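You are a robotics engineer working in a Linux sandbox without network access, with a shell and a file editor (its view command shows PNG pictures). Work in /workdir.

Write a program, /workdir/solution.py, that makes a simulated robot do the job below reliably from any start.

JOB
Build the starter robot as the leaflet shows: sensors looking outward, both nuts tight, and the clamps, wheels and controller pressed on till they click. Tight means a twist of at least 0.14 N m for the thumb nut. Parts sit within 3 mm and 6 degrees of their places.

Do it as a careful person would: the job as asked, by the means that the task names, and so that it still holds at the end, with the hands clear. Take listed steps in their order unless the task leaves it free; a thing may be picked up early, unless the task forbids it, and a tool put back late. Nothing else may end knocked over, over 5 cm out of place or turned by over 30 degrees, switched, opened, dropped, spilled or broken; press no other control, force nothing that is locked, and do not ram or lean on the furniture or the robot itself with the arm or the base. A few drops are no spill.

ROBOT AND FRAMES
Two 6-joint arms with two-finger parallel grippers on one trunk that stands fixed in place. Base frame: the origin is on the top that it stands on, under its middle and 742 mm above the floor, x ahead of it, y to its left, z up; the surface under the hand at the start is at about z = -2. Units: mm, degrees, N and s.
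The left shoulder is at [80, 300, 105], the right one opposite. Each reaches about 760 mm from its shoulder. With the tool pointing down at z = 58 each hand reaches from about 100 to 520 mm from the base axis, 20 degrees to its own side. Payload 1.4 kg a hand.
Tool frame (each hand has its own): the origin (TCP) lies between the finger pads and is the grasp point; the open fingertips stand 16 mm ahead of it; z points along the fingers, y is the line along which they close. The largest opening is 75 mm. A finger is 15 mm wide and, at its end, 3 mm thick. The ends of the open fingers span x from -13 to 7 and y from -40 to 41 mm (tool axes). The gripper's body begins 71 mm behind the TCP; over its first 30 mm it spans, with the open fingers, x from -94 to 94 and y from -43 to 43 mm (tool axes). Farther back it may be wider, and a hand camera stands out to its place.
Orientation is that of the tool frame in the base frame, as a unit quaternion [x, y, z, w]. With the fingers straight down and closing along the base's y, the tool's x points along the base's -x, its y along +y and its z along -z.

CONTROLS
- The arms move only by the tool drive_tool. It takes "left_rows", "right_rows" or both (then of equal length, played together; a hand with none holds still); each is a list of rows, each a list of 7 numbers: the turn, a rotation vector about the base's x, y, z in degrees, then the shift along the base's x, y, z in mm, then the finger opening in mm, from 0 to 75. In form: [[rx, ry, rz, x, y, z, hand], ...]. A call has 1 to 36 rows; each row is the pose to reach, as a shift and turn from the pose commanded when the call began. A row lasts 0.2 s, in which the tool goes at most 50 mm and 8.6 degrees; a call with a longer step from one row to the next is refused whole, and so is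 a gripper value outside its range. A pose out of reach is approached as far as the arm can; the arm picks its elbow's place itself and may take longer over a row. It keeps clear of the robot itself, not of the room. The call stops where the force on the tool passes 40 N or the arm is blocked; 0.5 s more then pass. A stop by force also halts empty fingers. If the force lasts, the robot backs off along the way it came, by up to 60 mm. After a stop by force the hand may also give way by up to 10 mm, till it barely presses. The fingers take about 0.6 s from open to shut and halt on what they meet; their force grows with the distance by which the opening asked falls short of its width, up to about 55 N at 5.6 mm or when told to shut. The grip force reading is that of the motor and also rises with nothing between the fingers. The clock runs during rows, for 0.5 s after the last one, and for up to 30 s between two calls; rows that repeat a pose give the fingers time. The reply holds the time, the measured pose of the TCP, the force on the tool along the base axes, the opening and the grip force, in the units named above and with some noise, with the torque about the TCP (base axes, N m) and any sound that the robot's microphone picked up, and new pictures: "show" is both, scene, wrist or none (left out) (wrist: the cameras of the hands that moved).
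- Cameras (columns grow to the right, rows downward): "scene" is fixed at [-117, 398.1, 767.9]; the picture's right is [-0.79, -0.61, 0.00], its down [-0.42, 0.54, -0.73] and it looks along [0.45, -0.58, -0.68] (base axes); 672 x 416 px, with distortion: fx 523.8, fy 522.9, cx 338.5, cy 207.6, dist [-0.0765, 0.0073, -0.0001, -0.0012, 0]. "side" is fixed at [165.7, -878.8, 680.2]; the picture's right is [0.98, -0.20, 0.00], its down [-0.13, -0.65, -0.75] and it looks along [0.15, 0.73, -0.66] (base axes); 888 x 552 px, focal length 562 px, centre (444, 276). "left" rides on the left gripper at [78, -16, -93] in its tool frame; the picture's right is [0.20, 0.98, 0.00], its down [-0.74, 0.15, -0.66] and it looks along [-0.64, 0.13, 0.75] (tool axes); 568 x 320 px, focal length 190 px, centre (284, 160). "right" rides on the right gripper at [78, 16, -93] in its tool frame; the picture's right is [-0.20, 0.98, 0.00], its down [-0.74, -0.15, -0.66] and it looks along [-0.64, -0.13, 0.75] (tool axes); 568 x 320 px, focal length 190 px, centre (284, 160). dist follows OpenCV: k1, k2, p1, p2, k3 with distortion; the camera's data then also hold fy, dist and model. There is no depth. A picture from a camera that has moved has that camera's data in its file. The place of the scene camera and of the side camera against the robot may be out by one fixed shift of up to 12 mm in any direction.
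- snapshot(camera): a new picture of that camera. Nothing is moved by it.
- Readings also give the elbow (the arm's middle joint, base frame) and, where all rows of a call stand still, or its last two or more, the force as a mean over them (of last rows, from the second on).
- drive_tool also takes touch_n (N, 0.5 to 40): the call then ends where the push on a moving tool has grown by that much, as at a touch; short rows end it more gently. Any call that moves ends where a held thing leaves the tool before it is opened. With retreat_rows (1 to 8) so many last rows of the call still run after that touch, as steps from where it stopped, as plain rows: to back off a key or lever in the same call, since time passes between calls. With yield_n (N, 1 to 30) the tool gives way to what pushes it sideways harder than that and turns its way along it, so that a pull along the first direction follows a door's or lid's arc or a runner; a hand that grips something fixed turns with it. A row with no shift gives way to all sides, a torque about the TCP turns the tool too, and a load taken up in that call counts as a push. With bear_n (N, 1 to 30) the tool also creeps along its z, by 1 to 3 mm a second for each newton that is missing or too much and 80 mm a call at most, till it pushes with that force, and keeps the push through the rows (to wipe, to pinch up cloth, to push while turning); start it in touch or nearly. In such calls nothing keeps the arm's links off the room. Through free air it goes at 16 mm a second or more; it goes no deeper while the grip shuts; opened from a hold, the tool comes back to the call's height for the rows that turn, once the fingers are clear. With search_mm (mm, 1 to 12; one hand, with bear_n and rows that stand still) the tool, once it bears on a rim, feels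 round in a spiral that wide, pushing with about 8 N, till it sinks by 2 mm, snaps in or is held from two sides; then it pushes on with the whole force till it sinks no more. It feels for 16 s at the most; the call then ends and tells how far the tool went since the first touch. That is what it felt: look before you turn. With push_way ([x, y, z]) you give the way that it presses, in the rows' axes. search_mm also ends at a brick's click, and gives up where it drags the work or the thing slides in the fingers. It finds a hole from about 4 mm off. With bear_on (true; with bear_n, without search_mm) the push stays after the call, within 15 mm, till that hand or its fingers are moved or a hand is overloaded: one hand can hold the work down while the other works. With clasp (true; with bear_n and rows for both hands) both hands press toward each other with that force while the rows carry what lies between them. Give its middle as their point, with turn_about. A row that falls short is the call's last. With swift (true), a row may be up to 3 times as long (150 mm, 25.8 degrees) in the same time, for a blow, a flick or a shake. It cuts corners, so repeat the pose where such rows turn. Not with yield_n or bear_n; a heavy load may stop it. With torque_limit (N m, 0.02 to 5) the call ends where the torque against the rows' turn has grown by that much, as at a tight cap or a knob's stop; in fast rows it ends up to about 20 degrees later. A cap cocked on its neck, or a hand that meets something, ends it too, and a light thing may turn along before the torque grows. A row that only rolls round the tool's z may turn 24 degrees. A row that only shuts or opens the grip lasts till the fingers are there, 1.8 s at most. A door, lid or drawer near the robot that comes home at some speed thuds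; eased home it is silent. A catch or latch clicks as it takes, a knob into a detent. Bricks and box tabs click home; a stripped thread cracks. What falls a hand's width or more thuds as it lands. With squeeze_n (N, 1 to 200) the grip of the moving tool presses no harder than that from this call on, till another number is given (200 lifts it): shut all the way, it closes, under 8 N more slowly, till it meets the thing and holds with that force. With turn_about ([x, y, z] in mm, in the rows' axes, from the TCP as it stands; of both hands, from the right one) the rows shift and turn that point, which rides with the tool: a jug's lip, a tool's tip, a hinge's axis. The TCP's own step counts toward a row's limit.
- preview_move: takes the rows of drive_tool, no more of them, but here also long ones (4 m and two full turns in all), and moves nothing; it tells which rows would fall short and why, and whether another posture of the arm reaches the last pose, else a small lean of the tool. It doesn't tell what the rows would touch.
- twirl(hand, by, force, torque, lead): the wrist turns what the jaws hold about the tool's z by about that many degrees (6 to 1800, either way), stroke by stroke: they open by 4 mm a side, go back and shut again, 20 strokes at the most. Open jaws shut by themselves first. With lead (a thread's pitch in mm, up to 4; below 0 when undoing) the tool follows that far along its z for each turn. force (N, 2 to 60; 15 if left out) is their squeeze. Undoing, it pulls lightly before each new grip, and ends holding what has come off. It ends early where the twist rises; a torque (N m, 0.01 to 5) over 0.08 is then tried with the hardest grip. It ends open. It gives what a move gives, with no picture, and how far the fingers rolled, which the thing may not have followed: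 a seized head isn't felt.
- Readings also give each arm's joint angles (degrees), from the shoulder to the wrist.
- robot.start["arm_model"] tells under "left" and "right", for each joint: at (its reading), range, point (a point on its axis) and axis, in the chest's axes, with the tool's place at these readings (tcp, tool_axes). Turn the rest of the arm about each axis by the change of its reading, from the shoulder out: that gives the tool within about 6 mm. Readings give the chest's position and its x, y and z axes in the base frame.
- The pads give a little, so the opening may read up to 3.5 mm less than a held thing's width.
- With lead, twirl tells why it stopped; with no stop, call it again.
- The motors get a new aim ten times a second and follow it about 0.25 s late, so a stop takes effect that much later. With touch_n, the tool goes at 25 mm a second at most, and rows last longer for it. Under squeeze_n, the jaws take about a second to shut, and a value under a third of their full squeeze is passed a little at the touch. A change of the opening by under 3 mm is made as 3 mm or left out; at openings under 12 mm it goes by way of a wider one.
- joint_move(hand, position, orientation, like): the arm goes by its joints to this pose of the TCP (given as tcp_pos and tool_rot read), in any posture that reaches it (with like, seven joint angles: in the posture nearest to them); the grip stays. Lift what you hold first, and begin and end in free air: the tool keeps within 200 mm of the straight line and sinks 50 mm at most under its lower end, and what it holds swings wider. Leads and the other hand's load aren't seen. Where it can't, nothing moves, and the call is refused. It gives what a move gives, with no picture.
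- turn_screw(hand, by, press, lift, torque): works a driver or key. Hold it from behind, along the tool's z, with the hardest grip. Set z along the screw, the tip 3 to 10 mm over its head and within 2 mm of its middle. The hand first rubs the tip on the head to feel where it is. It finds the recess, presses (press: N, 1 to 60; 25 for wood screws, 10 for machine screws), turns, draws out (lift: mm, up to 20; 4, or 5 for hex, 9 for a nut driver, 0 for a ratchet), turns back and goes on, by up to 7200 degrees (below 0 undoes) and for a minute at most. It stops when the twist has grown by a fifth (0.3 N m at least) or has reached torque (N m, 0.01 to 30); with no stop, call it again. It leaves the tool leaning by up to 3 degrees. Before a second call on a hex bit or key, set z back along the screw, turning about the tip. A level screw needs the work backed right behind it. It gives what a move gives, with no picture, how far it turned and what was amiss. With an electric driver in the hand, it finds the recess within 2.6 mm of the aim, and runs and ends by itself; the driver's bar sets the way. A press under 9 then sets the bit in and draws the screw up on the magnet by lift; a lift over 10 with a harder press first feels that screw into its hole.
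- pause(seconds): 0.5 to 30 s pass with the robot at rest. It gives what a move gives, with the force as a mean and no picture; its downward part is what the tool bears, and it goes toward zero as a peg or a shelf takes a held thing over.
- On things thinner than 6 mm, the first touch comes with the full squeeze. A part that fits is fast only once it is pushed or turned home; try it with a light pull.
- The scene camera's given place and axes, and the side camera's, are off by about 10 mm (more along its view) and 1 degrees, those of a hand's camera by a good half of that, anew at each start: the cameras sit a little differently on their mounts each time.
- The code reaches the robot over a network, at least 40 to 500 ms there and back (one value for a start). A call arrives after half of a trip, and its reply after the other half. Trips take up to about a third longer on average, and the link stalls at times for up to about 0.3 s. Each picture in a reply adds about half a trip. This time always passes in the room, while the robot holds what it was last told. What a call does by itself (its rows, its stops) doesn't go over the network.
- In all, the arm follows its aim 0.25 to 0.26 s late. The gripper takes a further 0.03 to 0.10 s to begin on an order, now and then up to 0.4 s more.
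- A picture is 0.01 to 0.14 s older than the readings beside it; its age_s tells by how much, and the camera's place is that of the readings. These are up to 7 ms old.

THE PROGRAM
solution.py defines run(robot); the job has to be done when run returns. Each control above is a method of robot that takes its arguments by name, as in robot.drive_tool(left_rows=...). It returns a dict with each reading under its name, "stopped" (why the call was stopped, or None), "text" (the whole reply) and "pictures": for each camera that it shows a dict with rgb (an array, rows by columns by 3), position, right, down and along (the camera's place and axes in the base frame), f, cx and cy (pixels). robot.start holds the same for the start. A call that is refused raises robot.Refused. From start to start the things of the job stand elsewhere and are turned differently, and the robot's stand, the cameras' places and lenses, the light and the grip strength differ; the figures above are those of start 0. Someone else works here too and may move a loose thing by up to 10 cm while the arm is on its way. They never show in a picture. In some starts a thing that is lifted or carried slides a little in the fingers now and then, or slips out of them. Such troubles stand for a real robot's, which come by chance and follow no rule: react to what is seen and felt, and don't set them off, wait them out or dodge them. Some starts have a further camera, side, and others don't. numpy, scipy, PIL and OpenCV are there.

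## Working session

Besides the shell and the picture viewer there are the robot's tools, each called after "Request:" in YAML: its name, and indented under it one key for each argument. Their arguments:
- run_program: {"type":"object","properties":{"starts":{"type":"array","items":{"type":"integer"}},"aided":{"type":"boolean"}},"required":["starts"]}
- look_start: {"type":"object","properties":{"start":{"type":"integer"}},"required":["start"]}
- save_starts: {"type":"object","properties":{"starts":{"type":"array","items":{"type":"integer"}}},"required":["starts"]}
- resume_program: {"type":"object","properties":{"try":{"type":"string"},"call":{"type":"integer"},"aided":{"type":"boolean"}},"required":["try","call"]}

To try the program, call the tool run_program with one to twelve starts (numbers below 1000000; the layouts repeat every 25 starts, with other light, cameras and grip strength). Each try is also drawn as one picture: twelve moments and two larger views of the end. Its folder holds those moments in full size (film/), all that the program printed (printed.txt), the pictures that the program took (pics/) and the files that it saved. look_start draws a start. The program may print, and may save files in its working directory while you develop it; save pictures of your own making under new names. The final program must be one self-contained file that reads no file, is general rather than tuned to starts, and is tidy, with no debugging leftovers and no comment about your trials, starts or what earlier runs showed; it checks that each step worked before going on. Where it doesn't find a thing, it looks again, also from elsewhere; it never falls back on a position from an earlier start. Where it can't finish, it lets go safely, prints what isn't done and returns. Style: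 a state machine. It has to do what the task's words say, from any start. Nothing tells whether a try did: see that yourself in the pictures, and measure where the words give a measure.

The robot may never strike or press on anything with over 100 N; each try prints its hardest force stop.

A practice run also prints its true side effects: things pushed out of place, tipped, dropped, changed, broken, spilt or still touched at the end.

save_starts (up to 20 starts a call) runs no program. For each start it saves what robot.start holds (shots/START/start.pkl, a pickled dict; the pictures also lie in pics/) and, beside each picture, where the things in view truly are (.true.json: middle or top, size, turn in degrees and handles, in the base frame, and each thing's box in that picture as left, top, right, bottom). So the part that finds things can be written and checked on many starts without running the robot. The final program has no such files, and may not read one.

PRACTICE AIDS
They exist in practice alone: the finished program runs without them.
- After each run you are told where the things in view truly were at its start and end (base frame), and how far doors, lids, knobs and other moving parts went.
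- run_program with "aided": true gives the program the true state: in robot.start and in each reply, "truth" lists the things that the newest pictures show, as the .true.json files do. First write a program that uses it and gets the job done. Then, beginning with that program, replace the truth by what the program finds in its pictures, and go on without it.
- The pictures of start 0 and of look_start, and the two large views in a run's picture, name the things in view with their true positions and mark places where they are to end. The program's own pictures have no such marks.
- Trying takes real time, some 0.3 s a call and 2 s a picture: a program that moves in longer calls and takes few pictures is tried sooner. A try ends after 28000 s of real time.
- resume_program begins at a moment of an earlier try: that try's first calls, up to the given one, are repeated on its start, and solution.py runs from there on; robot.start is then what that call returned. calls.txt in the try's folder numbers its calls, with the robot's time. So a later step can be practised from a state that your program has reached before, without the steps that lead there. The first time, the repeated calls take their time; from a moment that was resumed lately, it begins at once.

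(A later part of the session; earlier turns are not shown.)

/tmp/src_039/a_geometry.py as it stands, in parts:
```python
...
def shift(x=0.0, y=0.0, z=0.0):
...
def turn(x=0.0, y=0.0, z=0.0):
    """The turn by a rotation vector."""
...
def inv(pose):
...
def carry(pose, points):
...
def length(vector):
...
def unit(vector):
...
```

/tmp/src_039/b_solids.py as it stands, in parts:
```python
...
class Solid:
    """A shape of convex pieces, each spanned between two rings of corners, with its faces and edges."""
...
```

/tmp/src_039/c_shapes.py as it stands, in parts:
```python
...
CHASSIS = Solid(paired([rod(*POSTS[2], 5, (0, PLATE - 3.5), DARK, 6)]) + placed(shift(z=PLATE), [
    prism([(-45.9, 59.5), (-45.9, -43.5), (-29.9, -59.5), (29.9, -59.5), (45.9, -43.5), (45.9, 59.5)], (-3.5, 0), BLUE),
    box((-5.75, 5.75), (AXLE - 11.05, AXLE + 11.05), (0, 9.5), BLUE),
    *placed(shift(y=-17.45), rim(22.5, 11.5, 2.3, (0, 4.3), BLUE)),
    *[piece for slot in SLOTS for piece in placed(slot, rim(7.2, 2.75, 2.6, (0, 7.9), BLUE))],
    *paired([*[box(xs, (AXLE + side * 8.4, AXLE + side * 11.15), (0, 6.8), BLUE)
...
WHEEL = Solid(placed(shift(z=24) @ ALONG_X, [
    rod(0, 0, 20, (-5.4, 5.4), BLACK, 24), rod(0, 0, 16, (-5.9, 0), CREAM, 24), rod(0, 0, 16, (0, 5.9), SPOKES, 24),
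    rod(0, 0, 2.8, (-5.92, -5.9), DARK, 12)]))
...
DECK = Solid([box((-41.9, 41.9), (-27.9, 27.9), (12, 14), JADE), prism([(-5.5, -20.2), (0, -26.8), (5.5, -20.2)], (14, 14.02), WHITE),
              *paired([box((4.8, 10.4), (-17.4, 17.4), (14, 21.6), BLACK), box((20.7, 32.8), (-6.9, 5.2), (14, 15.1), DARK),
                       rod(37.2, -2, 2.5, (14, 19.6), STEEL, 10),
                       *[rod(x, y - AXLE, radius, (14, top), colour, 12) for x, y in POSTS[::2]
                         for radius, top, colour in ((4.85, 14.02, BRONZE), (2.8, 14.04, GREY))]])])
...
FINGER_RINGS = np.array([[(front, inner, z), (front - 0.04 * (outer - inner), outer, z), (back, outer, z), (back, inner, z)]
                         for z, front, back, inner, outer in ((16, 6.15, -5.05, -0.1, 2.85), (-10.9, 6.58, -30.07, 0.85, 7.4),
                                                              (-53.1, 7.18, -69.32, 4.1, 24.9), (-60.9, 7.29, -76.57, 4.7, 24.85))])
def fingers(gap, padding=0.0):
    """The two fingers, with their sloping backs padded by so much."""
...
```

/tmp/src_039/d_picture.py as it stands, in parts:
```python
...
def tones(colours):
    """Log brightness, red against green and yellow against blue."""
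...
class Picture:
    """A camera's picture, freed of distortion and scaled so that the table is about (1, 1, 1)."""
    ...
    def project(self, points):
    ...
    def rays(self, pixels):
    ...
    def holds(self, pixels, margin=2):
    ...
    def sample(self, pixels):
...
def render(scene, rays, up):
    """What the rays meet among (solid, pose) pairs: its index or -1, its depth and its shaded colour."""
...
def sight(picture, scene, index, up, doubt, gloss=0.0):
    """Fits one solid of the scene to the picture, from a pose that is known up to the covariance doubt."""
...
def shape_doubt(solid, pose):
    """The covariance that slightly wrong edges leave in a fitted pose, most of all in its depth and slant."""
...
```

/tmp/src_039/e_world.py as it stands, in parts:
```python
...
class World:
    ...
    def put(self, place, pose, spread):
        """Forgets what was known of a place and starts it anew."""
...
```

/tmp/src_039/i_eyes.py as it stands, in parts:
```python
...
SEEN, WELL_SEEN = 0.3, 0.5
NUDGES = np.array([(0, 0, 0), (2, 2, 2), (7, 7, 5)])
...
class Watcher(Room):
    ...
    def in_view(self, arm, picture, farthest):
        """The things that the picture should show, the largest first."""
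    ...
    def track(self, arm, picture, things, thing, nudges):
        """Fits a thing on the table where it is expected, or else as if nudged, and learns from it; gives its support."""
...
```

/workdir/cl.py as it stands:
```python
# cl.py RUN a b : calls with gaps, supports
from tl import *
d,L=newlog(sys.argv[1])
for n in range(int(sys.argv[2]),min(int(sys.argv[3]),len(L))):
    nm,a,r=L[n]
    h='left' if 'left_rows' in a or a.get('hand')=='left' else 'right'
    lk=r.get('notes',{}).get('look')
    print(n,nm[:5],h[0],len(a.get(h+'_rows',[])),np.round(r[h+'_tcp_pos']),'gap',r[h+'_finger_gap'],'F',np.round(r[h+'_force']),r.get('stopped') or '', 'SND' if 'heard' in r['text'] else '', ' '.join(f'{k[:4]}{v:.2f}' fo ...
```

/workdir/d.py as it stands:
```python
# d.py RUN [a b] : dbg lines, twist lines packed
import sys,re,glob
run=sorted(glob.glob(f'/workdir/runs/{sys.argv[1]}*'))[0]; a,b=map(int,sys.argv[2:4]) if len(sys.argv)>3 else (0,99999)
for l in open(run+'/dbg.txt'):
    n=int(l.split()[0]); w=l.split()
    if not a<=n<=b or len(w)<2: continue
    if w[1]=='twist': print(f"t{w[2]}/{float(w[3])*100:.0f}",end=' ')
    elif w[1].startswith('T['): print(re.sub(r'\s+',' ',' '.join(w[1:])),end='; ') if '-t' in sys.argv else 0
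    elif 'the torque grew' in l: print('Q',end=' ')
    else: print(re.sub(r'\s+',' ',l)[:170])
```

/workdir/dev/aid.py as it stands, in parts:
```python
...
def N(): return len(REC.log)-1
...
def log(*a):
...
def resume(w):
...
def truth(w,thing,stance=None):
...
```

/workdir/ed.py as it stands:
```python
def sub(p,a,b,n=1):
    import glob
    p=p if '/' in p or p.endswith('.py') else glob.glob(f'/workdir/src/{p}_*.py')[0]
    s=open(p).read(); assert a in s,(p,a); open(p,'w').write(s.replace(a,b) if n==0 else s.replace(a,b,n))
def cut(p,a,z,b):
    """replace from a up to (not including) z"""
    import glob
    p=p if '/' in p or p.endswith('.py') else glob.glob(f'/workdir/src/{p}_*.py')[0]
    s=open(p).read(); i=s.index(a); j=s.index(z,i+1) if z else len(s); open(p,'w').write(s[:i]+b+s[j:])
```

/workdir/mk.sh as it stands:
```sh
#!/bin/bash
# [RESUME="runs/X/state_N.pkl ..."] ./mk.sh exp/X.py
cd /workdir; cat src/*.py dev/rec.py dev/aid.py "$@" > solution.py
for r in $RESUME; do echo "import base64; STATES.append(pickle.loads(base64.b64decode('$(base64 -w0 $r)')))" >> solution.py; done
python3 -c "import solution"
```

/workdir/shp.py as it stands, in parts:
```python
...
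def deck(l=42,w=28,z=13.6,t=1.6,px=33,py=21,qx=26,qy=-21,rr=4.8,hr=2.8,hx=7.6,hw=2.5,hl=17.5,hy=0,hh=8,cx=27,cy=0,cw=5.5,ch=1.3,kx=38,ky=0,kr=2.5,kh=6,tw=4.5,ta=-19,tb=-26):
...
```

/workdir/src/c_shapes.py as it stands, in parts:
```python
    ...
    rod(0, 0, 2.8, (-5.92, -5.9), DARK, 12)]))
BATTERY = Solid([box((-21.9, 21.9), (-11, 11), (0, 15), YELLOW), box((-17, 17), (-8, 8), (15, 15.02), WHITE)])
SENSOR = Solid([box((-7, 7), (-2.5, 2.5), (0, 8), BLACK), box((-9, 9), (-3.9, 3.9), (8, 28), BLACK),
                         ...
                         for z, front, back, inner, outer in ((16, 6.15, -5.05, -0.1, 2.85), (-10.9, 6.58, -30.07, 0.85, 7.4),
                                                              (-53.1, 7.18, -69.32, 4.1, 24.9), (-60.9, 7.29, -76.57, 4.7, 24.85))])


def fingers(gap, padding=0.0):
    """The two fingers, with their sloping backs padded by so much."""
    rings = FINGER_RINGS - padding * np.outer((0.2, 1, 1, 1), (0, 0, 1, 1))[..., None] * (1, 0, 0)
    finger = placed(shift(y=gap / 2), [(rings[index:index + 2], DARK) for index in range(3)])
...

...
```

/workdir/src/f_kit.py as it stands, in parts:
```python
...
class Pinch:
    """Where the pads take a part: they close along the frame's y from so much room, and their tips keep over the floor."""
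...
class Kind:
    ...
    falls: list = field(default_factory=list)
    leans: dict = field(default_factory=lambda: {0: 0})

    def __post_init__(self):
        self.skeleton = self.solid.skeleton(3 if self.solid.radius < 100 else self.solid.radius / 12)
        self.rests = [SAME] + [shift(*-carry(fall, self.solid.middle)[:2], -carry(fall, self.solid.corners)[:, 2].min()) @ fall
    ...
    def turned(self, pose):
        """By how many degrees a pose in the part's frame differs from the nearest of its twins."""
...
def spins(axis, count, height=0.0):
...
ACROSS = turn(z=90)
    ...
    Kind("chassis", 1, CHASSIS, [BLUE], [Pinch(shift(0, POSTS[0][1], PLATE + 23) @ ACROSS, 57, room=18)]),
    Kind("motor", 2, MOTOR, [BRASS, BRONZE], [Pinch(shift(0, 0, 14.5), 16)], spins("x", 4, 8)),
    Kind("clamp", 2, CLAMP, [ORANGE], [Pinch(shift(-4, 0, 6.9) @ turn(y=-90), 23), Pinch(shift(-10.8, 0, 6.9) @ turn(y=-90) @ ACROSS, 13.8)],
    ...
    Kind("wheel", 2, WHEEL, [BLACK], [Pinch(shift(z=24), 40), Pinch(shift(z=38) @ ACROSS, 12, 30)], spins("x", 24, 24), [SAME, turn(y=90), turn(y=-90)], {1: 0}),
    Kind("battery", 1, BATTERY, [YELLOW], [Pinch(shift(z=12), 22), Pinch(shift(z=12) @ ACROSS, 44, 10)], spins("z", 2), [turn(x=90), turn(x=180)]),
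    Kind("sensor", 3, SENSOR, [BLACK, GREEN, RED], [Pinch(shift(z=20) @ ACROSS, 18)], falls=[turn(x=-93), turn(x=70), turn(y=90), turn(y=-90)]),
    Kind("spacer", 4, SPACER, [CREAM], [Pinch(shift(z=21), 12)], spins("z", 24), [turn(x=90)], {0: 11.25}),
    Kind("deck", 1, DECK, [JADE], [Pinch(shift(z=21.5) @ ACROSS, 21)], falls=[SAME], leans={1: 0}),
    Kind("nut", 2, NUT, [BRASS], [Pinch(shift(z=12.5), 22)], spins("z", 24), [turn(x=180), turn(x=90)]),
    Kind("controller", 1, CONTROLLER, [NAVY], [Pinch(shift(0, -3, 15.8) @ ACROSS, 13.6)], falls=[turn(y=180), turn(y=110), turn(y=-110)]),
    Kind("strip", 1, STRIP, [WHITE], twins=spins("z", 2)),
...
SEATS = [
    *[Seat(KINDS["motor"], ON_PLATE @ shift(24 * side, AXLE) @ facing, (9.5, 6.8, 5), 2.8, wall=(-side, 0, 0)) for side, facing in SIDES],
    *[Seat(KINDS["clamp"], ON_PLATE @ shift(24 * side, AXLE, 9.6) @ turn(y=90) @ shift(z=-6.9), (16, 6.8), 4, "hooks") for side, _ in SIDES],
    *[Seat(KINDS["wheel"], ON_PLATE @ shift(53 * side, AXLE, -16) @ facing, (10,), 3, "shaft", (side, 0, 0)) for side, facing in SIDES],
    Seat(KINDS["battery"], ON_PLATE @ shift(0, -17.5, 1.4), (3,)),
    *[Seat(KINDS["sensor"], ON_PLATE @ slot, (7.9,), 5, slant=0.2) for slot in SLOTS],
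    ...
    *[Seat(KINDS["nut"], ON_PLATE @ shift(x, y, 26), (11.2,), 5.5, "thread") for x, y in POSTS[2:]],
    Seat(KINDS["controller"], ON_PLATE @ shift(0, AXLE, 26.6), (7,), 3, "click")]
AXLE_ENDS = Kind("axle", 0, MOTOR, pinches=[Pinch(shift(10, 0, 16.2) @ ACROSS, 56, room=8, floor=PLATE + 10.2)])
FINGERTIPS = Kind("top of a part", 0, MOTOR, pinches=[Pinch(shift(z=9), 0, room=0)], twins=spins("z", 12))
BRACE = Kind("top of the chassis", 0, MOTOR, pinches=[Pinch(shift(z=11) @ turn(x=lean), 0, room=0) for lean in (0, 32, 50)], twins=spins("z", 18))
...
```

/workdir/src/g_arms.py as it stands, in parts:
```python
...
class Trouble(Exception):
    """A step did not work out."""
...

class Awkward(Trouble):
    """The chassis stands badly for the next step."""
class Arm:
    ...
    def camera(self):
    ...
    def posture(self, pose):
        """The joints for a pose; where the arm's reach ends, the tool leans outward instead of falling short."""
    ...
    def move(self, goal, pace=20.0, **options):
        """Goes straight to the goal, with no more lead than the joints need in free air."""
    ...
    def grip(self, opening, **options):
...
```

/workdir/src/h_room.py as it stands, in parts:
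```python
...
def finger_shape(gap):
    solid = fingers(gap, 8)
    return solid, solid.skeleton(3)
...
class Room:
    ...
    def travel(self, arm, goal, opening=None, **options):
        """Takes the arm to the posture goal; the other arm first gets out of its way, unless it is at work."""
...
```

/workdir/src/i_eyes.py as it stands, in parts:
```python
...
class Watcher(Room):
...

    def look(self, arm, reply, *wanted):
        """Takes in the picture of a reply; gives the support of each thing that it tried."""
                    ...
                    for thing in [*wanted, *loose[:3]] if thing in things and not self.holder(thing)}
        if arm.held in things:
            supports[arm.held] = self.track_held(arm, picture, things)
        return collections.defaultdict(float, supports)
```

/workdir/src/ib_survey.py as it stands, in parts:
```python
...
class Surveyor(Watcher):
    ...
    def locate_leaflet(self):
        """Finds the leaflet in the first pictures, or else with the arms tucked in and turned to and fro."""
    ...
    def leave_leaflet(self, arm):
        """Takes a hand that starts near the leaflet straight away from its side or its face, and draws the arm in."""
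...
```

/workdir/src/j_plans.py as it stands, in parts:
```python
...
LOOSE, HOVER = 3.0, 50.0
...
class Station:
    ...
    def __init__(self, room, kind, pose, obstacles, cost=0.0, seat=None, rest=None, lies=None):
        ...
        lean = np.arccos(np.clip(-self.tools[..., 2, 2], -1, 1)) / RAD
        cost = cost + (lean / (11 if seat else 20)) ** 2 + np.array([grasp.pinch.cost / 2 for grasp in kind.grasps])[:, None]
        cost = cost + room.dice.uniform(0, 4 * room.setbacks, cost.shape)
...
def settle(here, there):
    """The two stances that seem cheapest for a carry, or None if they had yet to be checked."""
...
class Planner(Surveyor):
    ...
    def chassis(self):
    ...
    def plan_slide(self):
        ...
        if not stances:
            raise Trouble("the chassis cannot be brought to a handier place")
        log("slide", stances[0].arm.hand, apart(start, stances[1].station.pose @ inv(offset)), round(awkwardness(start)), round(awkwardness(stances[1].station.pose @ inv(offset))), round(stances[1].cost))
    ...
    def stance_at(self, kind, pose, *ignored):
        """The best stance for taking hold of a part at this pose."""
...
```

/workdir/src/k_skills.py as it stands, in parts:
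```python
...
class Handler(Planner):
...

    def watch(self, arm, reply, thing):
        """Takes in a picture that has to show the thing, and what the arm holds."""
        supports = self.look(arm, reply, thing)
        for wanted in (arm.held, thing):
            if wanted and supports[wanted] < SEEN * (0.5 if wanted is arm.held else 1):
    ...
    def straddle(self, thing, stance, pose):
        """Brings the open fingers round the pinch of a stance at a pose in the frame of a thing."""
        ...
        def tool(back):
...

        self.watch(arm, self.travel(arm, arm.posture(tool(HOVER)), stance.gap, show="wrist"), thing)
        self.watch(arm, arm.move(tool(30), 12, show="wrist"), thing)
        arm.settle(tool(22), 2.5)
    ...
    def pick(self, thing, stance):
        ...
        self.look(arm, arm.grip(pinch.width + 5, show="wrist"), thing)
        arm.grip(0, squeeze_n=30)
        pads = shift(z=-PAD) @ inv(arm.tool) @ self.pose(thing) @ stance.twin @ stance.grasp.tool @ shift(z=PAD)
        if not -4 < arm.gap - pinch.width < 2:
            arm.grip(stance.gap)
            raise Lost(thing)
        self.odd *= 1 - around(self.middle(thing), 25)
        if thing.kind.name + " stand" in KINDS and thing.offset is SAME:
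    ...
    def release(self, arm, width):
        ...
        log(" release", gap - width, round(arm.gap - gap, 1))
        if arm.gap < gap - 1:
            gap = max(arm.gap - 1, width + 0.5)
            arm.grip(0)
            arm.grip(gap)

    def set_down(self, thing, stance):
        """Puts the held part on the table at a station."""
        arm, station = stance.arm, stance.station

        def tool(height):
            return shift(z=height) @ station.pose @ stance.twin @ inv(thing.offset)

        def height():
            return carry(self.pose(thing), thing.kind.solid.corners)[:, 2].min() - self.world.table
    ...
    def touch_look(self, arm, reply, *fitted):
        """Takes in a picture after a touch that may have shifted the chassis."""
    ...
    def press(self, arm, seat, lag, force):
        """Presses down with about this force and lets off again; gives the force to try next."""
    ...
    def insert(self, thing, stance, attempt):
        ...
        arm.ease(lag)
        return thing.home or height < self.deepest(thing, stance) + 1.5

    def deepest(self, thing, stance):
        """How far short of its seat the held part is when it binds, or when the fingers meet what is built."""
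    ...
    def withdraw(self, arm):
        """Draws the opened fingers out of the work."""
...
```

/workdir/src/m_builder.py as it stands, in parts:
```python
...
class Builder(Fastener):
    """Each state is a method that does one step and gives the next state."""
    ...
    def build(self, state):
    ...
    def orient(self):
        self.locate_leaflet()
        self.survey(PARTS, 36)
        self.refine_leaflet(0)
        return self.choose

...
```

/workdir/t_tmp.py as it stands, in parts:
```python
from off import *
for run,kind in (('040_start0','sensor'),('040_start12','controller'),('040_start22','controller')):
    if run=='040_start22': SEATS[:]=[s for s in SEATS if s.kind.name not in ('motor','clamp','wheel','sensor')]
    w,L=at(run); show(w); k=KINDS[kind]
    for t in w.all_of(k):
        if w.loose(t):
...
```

```bash
cd /workdir && rm -rf /tmp/src_040 && cp -r src /tmp/src_040 && python3 - <<'E'
from ed import *
sub('m','''        self.locate_leaflet()
''','''        self.locate_leaflet()
        for arm in self.arms:
            self.leave_leaflet(arm)
''')
sub('f','''[Pinch(shift(0, 0, 14.5), 16)], spins("x", 4, 8)),''','''[Pinch(shift(z=15), 16), Pinch(shift(z=17) @ ACROSS, 36.3, 16, floor=11)], spins("x", 4, 8)),''')
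sub('f','''[Pinch(shift(z=12), 22), Pinch(shift(z=12) @ ACROSS, 44, 10)]''','''[Pinch(shift(z=13.5), 22), Pinch(shift(z=13.5) @ ACROSS, 44, 10)]''')
sub('f','''[Pinch(shift(z=20) @ ACROSS, 18)], falls''','''[Pinch(shift(z=20) @ ACROSS, 18), Pinch(shift(z=29), 8, 24, floor=23)],
         falls''')
sub('f','''[Pinch(shift(z=21.5) @ ACROSS, 21)]''','''[Pinch(shift(z=21.5) @ ACROSS, 21), Pinch(shift(z=22), 34.8, 24)]''')
sub('f','''[Pinch(shift(0, -3, 15.8) @ ACROSS, 13.6)], falls''','''[Pinch(shift(0, -3, 17.8) @ ACROSS, 13.6, floor=11.6), Pinch(shift(z=11), 37, 10)],
         falls''')
sub('f','''(7,), 3, "click")''','''(7,), 6.5, "click")''')
sub('f','''    leans: dict = field(default_factory=lambda: {0: 0})
''','''    leans: dict = field(default_factory=lambda: {0: 0})
    easy_tilt: float = 20.0
''')
sub('f','''twins=spins("z", 12))''','''twins=spins("z", 12), easy_tilt=2.5)''')
sub('j','''(lean / (11 if seat else 20))''','''(lean / (11 if seat else kind.easy_tilt))''')
sub('c','''"""The two fingers, with their sloping backs padded by so much."""
    rings = FINGER_RINGS - padding * np.outer((0.2, 1, 1, 1), (0, 0, 1, 1))[..., None] * (1, 0, 0)''','''rings = FINGER_RINGS + padded * FINGER_PADDING''')
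sub('c','''def fingers(gap, padding=0.0):''','''def fingers(gap, padded=False):''')
sub('c','''(-60.9, 7.29, -76.57, 4.7, 24.85))])
''','''(-60.9, 7.29, -76.57, 4.7, 24.85))])
FINGER_PADDING = np.dstack([np.outer((-1.6, -8, -8, -8), (0, 0, 1, 1)), np.outer((0, 2.2, 0, 0), (0, 1, 1, 0)), np.zeros((4, 4))])
''')
sub('h','fingers(gap, 8)','fingers(gap, padded=True)')
sub('i','''    def look(self, arm, reply, *wanted):''','''    def faces_about(self, arm, picture, thing):
        """Whether a close picture shows that a part on the table faces the other way: a wheel by its spokes, others by their edges."""
        things, solid = self.in_view(arm, picture, 300), thing.kind.solid
        scene, index, up = self.scene(arm, things), things.index(thing), arm.camera[2, :3]
        pose = scene[index][1]
        if solid is WHEEL:
            side = unit(inv(pose)[:3, 3] - solid.middle)[0]
            hub = picture.project(carry(pose, HUB * (np.sign(side), 1, 1)))
            red = tones(np.maximum(picture.sample(hub[None])[0], 0))[render(scene, picture.rays(hub), up)[0] == index, 1]
            return abs(side) > 0.3 and len(red) > 30 and (np.ptp(np.percentile(red, (30, 92))) > 0.15) != (side > 0)
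        doubt, supports = np.diag([0.5, 0.5, 9, 2, 2, 1]) + shape_doubt(solid, pose), []
        for guess in (pose, pose @ thing.kind.about_turn):
            scene[index] = solid, guess
            supports.append(sight(picture, scene, index, up, doubt, gloss=0.6).support)
        return thing.kind.turned(thing.kind.about_turn) > 90 and supports[1] > max(1.25 * supports[0], SEEN)

    def turn_about(self, thing):
        """Takes it that a part on the table faces the other way."""
        pose, offset = self.pose(thing) @ thing.kind.about_turn, thing.offset @ thing.kind.about_turn
        thing.offset = min(thing.kind.rests, key=lambda rest: length((offset @ inv(rest))[2] * (20, 20, 20, 1) - (0, 0, 20, 0)))
        self.world.put(thing.place, pose @ inv(thing.offset), 2)

    def look(self, arm, reply, *wanted):''')
sub('f','''        self.skeleton = self.solid.skeleton''','''        self.about_turn = shift(*self.solid.middle) @ turn(z=180) @ shift(*-self.solid.middle)
        self.skeleton = self.solid.skeleton''')
sub('c','''BATTERY = Solid(''','''HUB = np.array([carry(shift(5.9, 0, 24) @ turn(x=angle), (0, 0, radius)) for radius in (7, 11) for angle in range(0, 360, 6)])
BATTERY = Solid(''')
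sub('g','''class Awkward(Trouble):''','''class Mistaken(Trouble):
    """A part lies otherwise than was thought."""


class Awkward(Trouble):''')
sub('k','''        self.watch(arm, self.travel(arm, arm.posture(tool(HOVER)), stance.gap, show="wrist"), thing)
''','''        self.watch(arm, self.travel(arm, arm.posture(tool(HOVER)), stance.gap, show="wrist"), thing, first=True)
''')
sub('k','''    def watch(self, arm, reply, thing):
        """Takes in a picture that has to show the thing, and what the arm holds."""
        supports = self.look(arm, reply, thing)
''','''    def watch(self, arm, reply, thing, first=False):
        """Takes in a picture that has to show the thing, and what the arm holds."""
        supports = self.look(arm, reply, thing)
        if first and thing is not self.chassis and supports[thing] and self.faces_about(arm, Picture(reply["pictures"][arm.hand]), thing):
            self.turn_about(thing)
            raise Mistaken(f"the {thing.kind.name} faces the other way")
''')
E
python3 d.py 040_start5 | grep -B3 -A1 "chassis is not" | cut -c1-100 | head -20; python3 cl.py 040_start5 290 301 | cut -c1-110; python3 cl.py 040_start5 446 467 | cut -c1-110 | grep chas
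```

```text
288 release 10.0 -0.2 
289 fitted nut False 6.0 0.51 T[361, -170, 15]-109/0 [ 1 -1 5]/0 
289 brace ('left', 13) 176 
300 TROUBLE Lost('the chassis is not where it was') [('fasten', 2333), ('screw_down', 2217), ('strad
304 brace ('left', 14) 168 
--
434 slide left [ 0. 0. -90. -30. 15. 0.] 21 0 14 
443 release 4.800000000000001 0.0 
445 brace ('left', 15) 160 
452 TROUBLE Lost('the chassis is not where it was') [('fasten', 2333), ('screw_down', 2217), ('strad
456 brace ('left', 17) 184 
466 TROUBLE Lost('the chassis is not where it was') [('fasten', 2333), ('screw_down', 2217), ('strad
470 brace ('left', 16) 184 
290 drive r 11 [ 188. -334.  108.] gap 31.8 F [ 2. -0.  0.]   
291 drive l 36 [ 319. -105.   81.] gap 0.0 F [-0.  1.  1.]   
292 drive l 4 [ 319. -104.   51.] gap 0.0 F [ 0.  0. -0.]   chas0.45 cont0.31
293 drive l 3 [ 324. -112.   33.] gap 0.0 F [-0.  0.  0.]   chas0.43 cont0.00
294 drive l 4 [ 333. -117.   34.] gap 0.0 F [-2.  1.  1.]   
295 drive l 4 [ 340. -122.   26.] gap 0.0 F [-2.  0. -0.]   chas0.43 cont0.00
296 drive l 4 [ 347. -128.   22.] gap 0.0 F [-1.  1.  0.]   
297 drive l 1 [ 348. -128.   22.] gap 0.0 F [-2.  2.  0.]   
298 drive l 1 [ 347. -127.   21.] gap 0.0 F [0. 1. 2.]   
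299 drive l 25 [ 342. -118.    7.] gap 0.0 F [-0.  0. 16.]   
300 drive r 16 [ 396. -222.  100.] gap 31.8 F [-3. -2. -0.]   chas0.25 moto0.49
446 drive l 27 [259. -81.  50.] gap 0.0 F [0. 0. 0.]   cont0.50 chas0.47
447 drive l 3 [267. -93.  33.] gap 0.0 F [-0.  0.  1.]   cont0.00 chas0.48
449 drive l 4 [ 280. -105.   25.] gap 0.0 F [-0. -0.  1.]   cont0.00 chas0.46
452 drive r 17 [ 335. -205.  100.] gap 31.8 F [-0.  0. -1.]   clam0.57 moto0.49 chas0.29
457 drive l 35 [279. -77.  54.] gap 0.0 F [ 0.  0. -1.]   clam0.35 moto0.00 whee0.00 chas0.53
458 drive l 3 [280. -88.  39.] gap 0.0 F [1. 0. 0.]   clam0.00 moto0.00 whee0.00 chas0.51
460 drive l 4 [ 288. -103.   30.] gap 0.0 F [-1.  1.  1.]   moto0.00 moto0.00 whee0.00 chas0.50
466 drive r 21 [ 334. -205.  102.] gap 31.8 F [ 0. -0.  1.]   clam0.58 moto0.57 whee0.58 chas0.30
```

```bash
cd /workdir && python3 - <<'E'
from ed import *
sub('g','''class Mistaken(Trouble):
    """A part lies otherwise than was thought."""


''','')
sub('k','raise Mistaken(','raise Trouble(')
sub('i','np.diag([0.5, 0.5, 9, 2, 2, 1])','np.diag([0.5, 0.5, 25, 9, 9, 2])')
sub('i','''        if arm.held in things:
            supports[arm.held]''','''        for chassis, deck in itertools.product(wanted, things):
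            if chassis.kind.solid is CHASSIS and deck.kind.solid is DECK and deck.home:
                nudges = NUDGES[:1] if supports.get(chassis, 0) > SEEN else NUDGES
                supports[chassis] = max(supports.get(chassis, 0), self.track(arm, picture, things, deck, nudges))
        if arm.held in things:
            supports[arm.held]''')
sub('k','''        arm.grip(0, squeeze_n=30)
''','''        arm.grip(0, squeeze_n=30)
        if arm.gap > pinch.width + 3:
            arm.grip(stance.gap)
            arm.settle(shift(z=3.5) @ arm.tool)
            arm.grip(0)
''')
sub('k','''        if arm.gap < gap - 1:
            gap = max(arm.gap - 1, width + 0.5)
            arm.grip(0)
            arm.grip(gap)
''','''        if arm.gap < gap - 1:
            self.work_loose(arm, width)

    def work_loose(self, arm, width):
        """Frees fingers that have opened against something: tries smaller openings till the chassis stays behind as they rise."""
        start, play = arm.tool, arm.gap - width
        for share in (0.7, 0.95, 0.4):
            arm.grip(0)
            before = self.touch_look(arm, arm.grip(width + 0.2 + share * play, show="wrist"))[self.chassis]
            if self.touch_look(arm, arm.move(start @ shift(z=-13), 4, show="wrist"))[self.chassis] >= 0.75 * before:
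                return
            arm.move(start, 4)
''')
sub('k','''        return thing.home or height < self.deepest(thing, stance) + 1.5
''','''        return thing.home or height < self.deepest(thing, stance) + 1.5 + attempt * (not seat.snug)
''')
E
cat > exp/x41.py <<'E'
def main(robot):
    w=Builder(robot)
    if robot.start['clock']>1:
        resume(w); part=next(t for t in w.fitted if not t.home)
        for thing in (part,w.fitted[0]):
            top=thing.seat.pose@shift(z=19)
            stance=w.stance_at(FINGERTIPS,w.pose(w.chassis)@top); arm=stance.arm
            w.straddle(w.chassis,stance,top); lag=arm.lag
            for force in (8,13,18,24,30,36):
                w.press(arm,thing.seat,lag,force)
                log('tips',force,REC.log[-2][2][arm.hand+'_force'],truth(w,thing),(inv(w.pose(w.chassis)@top)@arm.tool@shift(z=16))[:3,3])
            w.withdraw(arm)
        return
    SEATS[:]=[s for s in SEATS if s.kind.name in ('spacer','deck','controller')]
    w.build(w.orient)
    print('home',sum(t.home for t in w.fitted),'of',len(SEATS),'calls',N())
E
RESUME=runs/040_start6/state_116.pkl ./mk.sh exp/x41.py && python3 t_tmp.py 2>&1 | grep "^040"
```

```text
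040_start0 26.531250000000004 [888, 507]
040_start12 inf [84, 628]
040_start22 inf [482, 758]
```

Request:
resume_program:
  try: "040_start6"
  call: 116
  aided: true

```text
start 6: the program ran to its end; ended at 427 s after 43 calls; force stops 0; side effects: none; picture: runs/041_start6/film.png
truly, at the start (base frame, mm): robot chassis middle [356.0, -81.0, 23.0], turned -176.0 degrees; square motor middle [185.0, 126.0, 7.0], turned 89.0 degrees; square motor middle [247.0, -67.0, 7.0], turned 85.0 degrees; spacer middle [246.0, 118.0, 11.0], turned 92.0 degrees; spacer middle [199.0, 45.0, 11.0], turned 84.0 degrees; spacer middle [174.0, -144.0, 11.0], turned -146.0 degrees; spacer middle [288.0, -196.0, 11.0], turned -117.0 degrees; deck board middle [380.0, 259.0, 16.0], turned -69.0 degrees; yellow battery middle [389.0, 391.0, 6.0], turned 124.0 degrees; wall sensor middle [284.0, -347.0, 13.0], turned -100.0 degrees; wall sensor middle [457.0, -126.0, 13.0], turned -122.0 degrees; wall sensor middle [438.0, -255.0, 13.0], turned -1.0 degrees; motor clamp middle [231.0, 165.0, 6.0], turned 33.0 degrees; drive wheel middle [144.0, 217.0, 22.0], turned -123.0 degrees; thumb nut middle [301.0, 73.0, 6.0], turned 111.0 degrees; motor clamp middle [421.0, 17.0, 6.0], turned 18.0 degrees
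truly, at the end (base frame, mm): robot chassis middle [358.0, -87.0, 23.0], turned -175.0 degrees; square motor middle [392.0, -112.0, 19.0], turned 95.0 degrees; square motor middle [330.0, -117.0, 21.0], turned -175.0 degrees; spacer middle [246.0, 118.0, 11.0], turned 92.0 degrees; spacer middle [199.0, 45.0, 11.0], turned 84.0 degrees; spacer middle [174.0, -144.0, 11.0], turned -146.0 degrees; spacer middle [288.0, -196.0, 11.0], turned -117.0 degrees; deck board middle [380.0, 259.0, 16.0], turned -69.0 degrees; yellow battery middle [389.0, 391.0, 6.0], turned 124.0 degrees; wall sensor middle [284.0, -347.0, 13.0], turned -100.0 degrees; wall sensor middle [457.0, -126.0, 13.0], turned -122.0 degrees; wall sensor middle [438.0, -255.0, 13.0], turned -1.0 degrees; motor clamp middle [231.0, 165.0, 6.0], turned 33.0 degrees; drive wheel middle [144.0, 217.0, 22.0], turned -123.0 degrees; thumb nut middle [301.0, 73.0, 6.0], turned 111.0 degrees; motor clamp middle [421.0, 17.0, 6.0], turned 18.0 degrees
```

Request:
run_program:
  starts: [16,10,1,3]
  aided: true

```text
start 16: the program ran to its end; ended at 591 s after 299 calls; force stops 0; side effects: none; picture: runs/042_start16/film.png
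truly, at the start (base frame, mm): robot chassis middle [336.0, 90.0, 16.0], turned -85.0 degrees; square motor middle [317.0, 220.0, 0.0], turned 95.0 degrees; square motor middle [209.0, -57.0, 0.0], turned 93.0 degrees; spacer middle [247.0, 77.0, 4.0], turned 98.0 degrees; spacer middle [342.0, -99.0, 4.0], turned -141.0 degrees; spacer middle [487.0, 23.0, 4.0], turned -92.0 degrees; spacer middle [262.0, 171.0, 4.0], turned -62.0 degrees; deck board middle [447.0, 355.0, 9.0], turned -111.0 degrees; yellow battery middle [286.0, 298.0, -1.0], turned 62.0 degrees; wall sensor middle [265.0, -219.0, 6.0], turned 90.0 degrees; wall sensor middle [236.0, 42.0, 6.0], turned -77.0 degrees; wall sensor middle [472.0, 79.0, 6.0], turned 82.0 degrees; motor clamp middle [307.0, -13.0, -1.0], turned -169.0 degrees; drive wheel middle [209.0, 258.0, 15.0], turned -74.0 degrees; thumb nut middle [450.0, -184.0, -1.0], turned 165.0 degrees; motor clamp middle [433.0, 68.0, -1.0], turned 165.0 degrees
truly, at the end (base frame, mm): robot chassis middle [325.0, 87.0, 16.0], turned -82.0 degrees; square motor middle [317.0, 220.0, 0.0], turned 95.0 degrees; square motor middle [209.0, -57.0, 0.0], turned 93.0 degrees; spacer middle [335.0, 62.0, 15.0], turned -135.0 degrees; spacer middle [378.0, 61.0, 15.0], turned -110.0 degrees; spacer middle [369.0, 126.0, 15.0], turned -14.0 degrees; deck board middle [352.0, 91.0, 32.0], turned -82.0 degrees; yellow battery middle [286.0, 298.0, -1.0], turned 62.0 degrees; wall sensor middle [265.0, -219.0, 6.0], turned 90.0 degrees; wall sensor middle [236.0, 42.0, 6.0], turned -77.0 degrees; wall sensor middle [472.0, 79.0, 6.0], turned 82.0 degrees; motor clamp middle [307.0, -13.0, -1.0], turned -169.0 degrees; drive wheel middle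 [209.0, 258.0, 15.0], turned -74.0 degrees; thumb nut middle [450.0, -184.0, -1.0], turned 165.0 degrees; motor clamp middle [433.0, 68.0, -1.0], turned 165.0 degrees; drive wheel middle [235.0, -134.0, 15.0], turned -108.0 degrees
Stopped because the controller is not fast. Not done: controller.
home 5 of 6 calls 299

start 10: the program ran to its end; ended at 647 s after 362 calls; force stops 0; side effects: none; picture: runs/042_start10/film.png
truly, at the start (base frame, mm): robot chassis middle [410.0, -25.0, 16.0], turned 165.0 degrees; square motor middle [217.0, -128.0, -1.0], turned 147.0 degrees; square motor middle [332.0, -262.0, -1.0], turned 143.0 degrees; spacer middle [529.0, -134.0, 3.0], turned 153.0 degrees; spacer middle [636.0, -313.0, 3.0], turned 175.0 degrees; spacer middle [116.0, 157.0, 3.0], turned -103.0 degrees; spacer middle [338.0, -186.0, 3.0], turned -112.0 degrees; deck board middle [259.0, 79.0, 8.0], turned -19.0 degrees; yellow battery middle [228.0, -23.0, -1.0], turned -147.0 degrees; wall sensor middle [323.0, -108.0, 5.0], turned -1.0 degrees; wall sensor middle [436.0, -176.0, 5.0], turned -9.0 degrees; wall sensor middle [480.0, -104.0, 5.0], turned 104.0 degrees; motor clamp middle [402.0, -275.0, -2.0], turned 49.0 degrees; drive wheel middle [175.0, 31.0, 15.0], turned -69.0 degrees; thumb nut middle [263.0, -232.0, -1.0], turned 61.0 degrees; motor clamp middle [297.0, -63.0, -2.0], turned 143.0 degrees
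truly, at the end (base frame, mm): robot chassis middle [407.0, -32.0, 16.0], turned 166.0 degrees; square motor middle [217.0, -128.0, -1.0], turned 147.0 degrees; square motor middle [332.0, -262.0, -1.0], turned 143.0 degrees; spacer middle [431.0, -45.0, 15.0], turned 121.0 degrees; spacer middle [428.0, -87.0, 15.0], turned 29.0 degrees; spacer middle [364.0, -72.0, 15.0], turned 84.0 degrees; spacer middle [381.0, -33.0, 15.0], turned 31.0 degrees; deck board middle [401.0, -59.0, 32.0], turned 166.0 degrees; yellow battery middle [228.0, -23.0, -1.0], turned -147.0 degrees; wall sensor middle [323.0, -108.0, 5.0], turned -1.0 degrees; wall sensor middle [436.0, -176.0, 5.0], turned -9.0 degrees; wall sensor middle [480.0, -104.0, 5.0], turned 104.0 degrees; motor clamp middle [402.0, -275.0, -2.0], turned 49.0 degrees; drive wheel middle [175.0, 31.0, 15.0], turned -69.0 degrees; thumb nut middle [263.0, -232.0, -1.0], turned 61.0 degrees; motor clamp middle [297.0, -63.0, -2.0], turned 143.0 degrees
The starter robot is built.
home 6 of 6 calls 362

start 1: the program ran to its end; ended at 697 s after 273 calls; force stops 0; side effects: none; picture: runs/042_start1/film.png
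truly, at the start (base frame, mm): robot chassis middle [362.0, -198.0, 16.0], turned 55.0 degrees; square motor middle [255.0, -91.0, -1.0], turned 155.0 degrees; square motor middle [436.0, -287.0, -1.0], turned 127.0 degrees; spacer middle [257.0, -266.0, 3.0], turned 68.0 degrees; spacer middle [619.0, -419.0, 3.0], turned -83.0 degrees; spacer middle [203.0, -226.0, 3.0], turned 150.0 degrees; spacer middle [506.0, -339.0, 3.0], turned 157.0 degrees; deck board middle [325.0, -8.0, 8.0], turned -74.0 degrees; yellow battery middle [105.0, -87.0, -1.0], turned -60.0 degrees; wall sensor middle [508.0, -398.0, 5.0], turned 38.0 degrees; wall sensor middle [279.0, -402.0, 5.0], turned -67.0 degrees; wall sensor middle [459.0, -232.0, 5.0], turned -59.0 degrees; motor clamp middle [173.0, 59.0, -2.0], turned 70.0 degrees; drive wheel middle [200.0, 2.0, 15.0], turned -63.0 degrees; thumb nut middle [241.0, -319.0, -1.0], turned -29.0 degrees; motor clamp middle [404.0, -111.0, -2.0], turned -149.0 degrees
truly, at the end (base frame, mm): robot chassis middle [366.0, -202.0, 16.0], turned 57.0 degrees; square motor middle [255.0, -91.0, -1.0], turned 155.0 degrees; square motor middle [436.0, -287.0, -1.0], turned 127.0 degrees; spacer middle [343.0, -148.0, 15.0], turned -175.0 degrees; spacer middle [307.0, -204.0, 15.0], turned 25.0 degrees; spacer middle [375.0, -177.0, 15.0], turned 140.0 degrees; spacer middle [346.0, -221.0, 15.0], turned 177.0 degrees; deck board middle [343.0, -187.0, 32.0], turned 58.0 degrees; yellow battery middle [105.0, -87.0, -1.0], turned -60.0 degrees; wall sensor middle [508.0, -398.0, 5.0], turned 38.0 degrees; wall sensor middle [279.0, -402.0, 5.0], turned -67.0 degrees; wall sensor middle [459.0, -232.0, 5.0], turned -59.0 degrees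; motor clamp middle [173.0, 59.0, -2.0], turned 70.0 degrees; drive wheel middle [200.0, 2.0, 15.0], turned -63.0 degrees; thumb nut middle [241.0, -319.0, -1.0], turned -29.0 degrees; motor clamp middle [404.0, -111.0, -2.0], turned -149.0 degrees
The starter robot is built.
home 6 of 6 calls 273

start 3: the program ran to its end; ended at 715 s after 320 calls; force stops 0; side effects: none; picture: runs/042_start3/film.png
truly, at the start (base frame, mm): robot chassis middle [250.0, 204.0, 18.0], turned -133.0 degrees; square motor middle [426.0, 199.0, 1.0], turned 75.0 degrees; square motor middle [166.0, 135.0, 1.0], turned 36.0 degrees; spacer middle [533.0, 371.0, 5.0], turned -61.0 degrees; spacer middle [116.0, 4.0, 5.0], turned -22.0 degrees; spacer middle [525.0, 96.0, 5.0], turned -92.0 degrees; spacer middle [266.0, 82.0, 5.0], turned -146.0 degrees; deck board middle [532.0, 232.0, 10.0], turned -115.0 degrees; yellow battery middle [619.0, 367.0, 1.0], turned 102.0 degrees; wall sensor middle [429.0, 110.0, 7.0], turned -35.0 degrees; wall sensor middle [209.0, -140.0, 7.0], turned -100.0 degrees; wall sensor middle [450.0, 155.0, 7.0], turned 73.0 degrees; motor clamp middle [346.0, 91.0, 0.0], turned 129.0 degrees; drive wheel middle [344.0, 347.0, 17.0], turned -147.0 degrees; thumb nut middle [317.0, 130.0, 1.0], turned -40.0 degrees; motor clamp middle [356.0, 246.0, 0.0], turned 180.0 degrees
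truly, at the end (base frame, mm): robot chassis middle [249.0, 218.0, 18.0], turned -126.0 degrees; square motor middle [426.0, 199.0, 1.0], turned 75.0 degrees; square motor middle [166.0, 135.0, 1.0], turned 36.0 degrees; spacer middle [270.0, 235.0, 17.0], turned 0.0 degrees; spacer middle [269.0, 162.0, 17.0], turned 14.0 degrees; spacer middle [308.0, 216.0, 17.0], turned 92.0 degrees; spacer middle [239.0, 193.0, 17.0], turned 99.0 degrees; deck board middle [271.0, 201.0, 34.0], turned -126.0 degrees; yellow battery middle [619.0, 367.0, 1.0], turned 102.0 degrees; wall sensor middle [429.0, 110.0, 7.0], turned -35.0 degrees; wall sensor middle [209.0, -140.0, 7.0], turned -100.0 degrees; wall sensor middle [450.0, 155.0, 7.0], turned 73.0 degrees; motor clamp middle [346.0, 91.0, 0.0], turned 129.0 degrees; drive wheel middle [344.0, 347.0, 17.0], turned -147.0 degrees; thumb nut middle [317.0, 130.0, 1.0], turned -40.0 degrees; motor clamp middle [356.0, 246.0, 0.0], turned 180.0 degrees
Stopped because the controller is not fast. Not done: controller.
home 5 of 6 calls 320
```

```bash
cd /workdir; ls -d runs/04[1-9]*; python3 d.py 041_start6
```

```text
runs/041_start6
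runs/042_start1
runs/042_start10
runs/042_start16
runs/042_start3
10 tips 8 [0.3, 0.7, 11.5] T[359, -86, 23]-175/0 [1 0 0]/90 [ 0.2 -0. 2.3] 
12 tips 13 [1.0, 1.7, 16.4] T[359, -86, 23]-175/0 [1 0 0]/90 [ 0.2 -0.2 2.4] 
14 tips 18 [0.8, 0.9, 21.4] T[359, -86, 23]-175/0 [1 0 0]/90 [ 0.2 -0.3 2.5] 
16 tips 24 [1.0, -0.6, 24.7] T[359, -86, 23]-175/0 [1 0 0]/90 [ 0.2 -0.3 2.3] 
18 tips 30 [0.9, 1.4, 28.6] T[359, -86, 23]-175/0 [1 0 0]/90 [0.1 0.1 1.9] 
20 tips 36 [1.2, 2.3, 34.8] T[359, -87, 23]-175/0 [ 1 -1 0]/90 [ 0.1 -0.3 2.2] 
31 tips 8 [0.4, 0.1, 11.4] T[359, -87, 23]-175/0 [ 0 -1 2]/84 [0.5 1. 5. ] 
33 tips 13 [0.8, 0.0, 16.3] T[359, -87, 23]-175/0 [ 0 -1 2]/84 [-0.2 0.3 5. ] 
35 tips 18 [0.3, -0.9, 20.0] T[359, -87, 23]-175/0 [ 0 -1 2]/84 [-0.3 0.2 4.7] 
37 tips 24 [-1.3, 0.2, 26.7] T[358, -87, 23]-175/0 [-1 -1 2]/84 [-0.4 0.2 4.5] 
39 tips 30 [-0.2, 0.4, 29.5] T[358, -87, 23]-175/0 [-1 -1 2]/84 [-0.4 0.2 4.7] 
41 tips 36 [1.0, 0.9, 34.5] T[358, -87, 23]-175/0 [-1 0 2]/84 [-0.7 0.2 4.3] 
```

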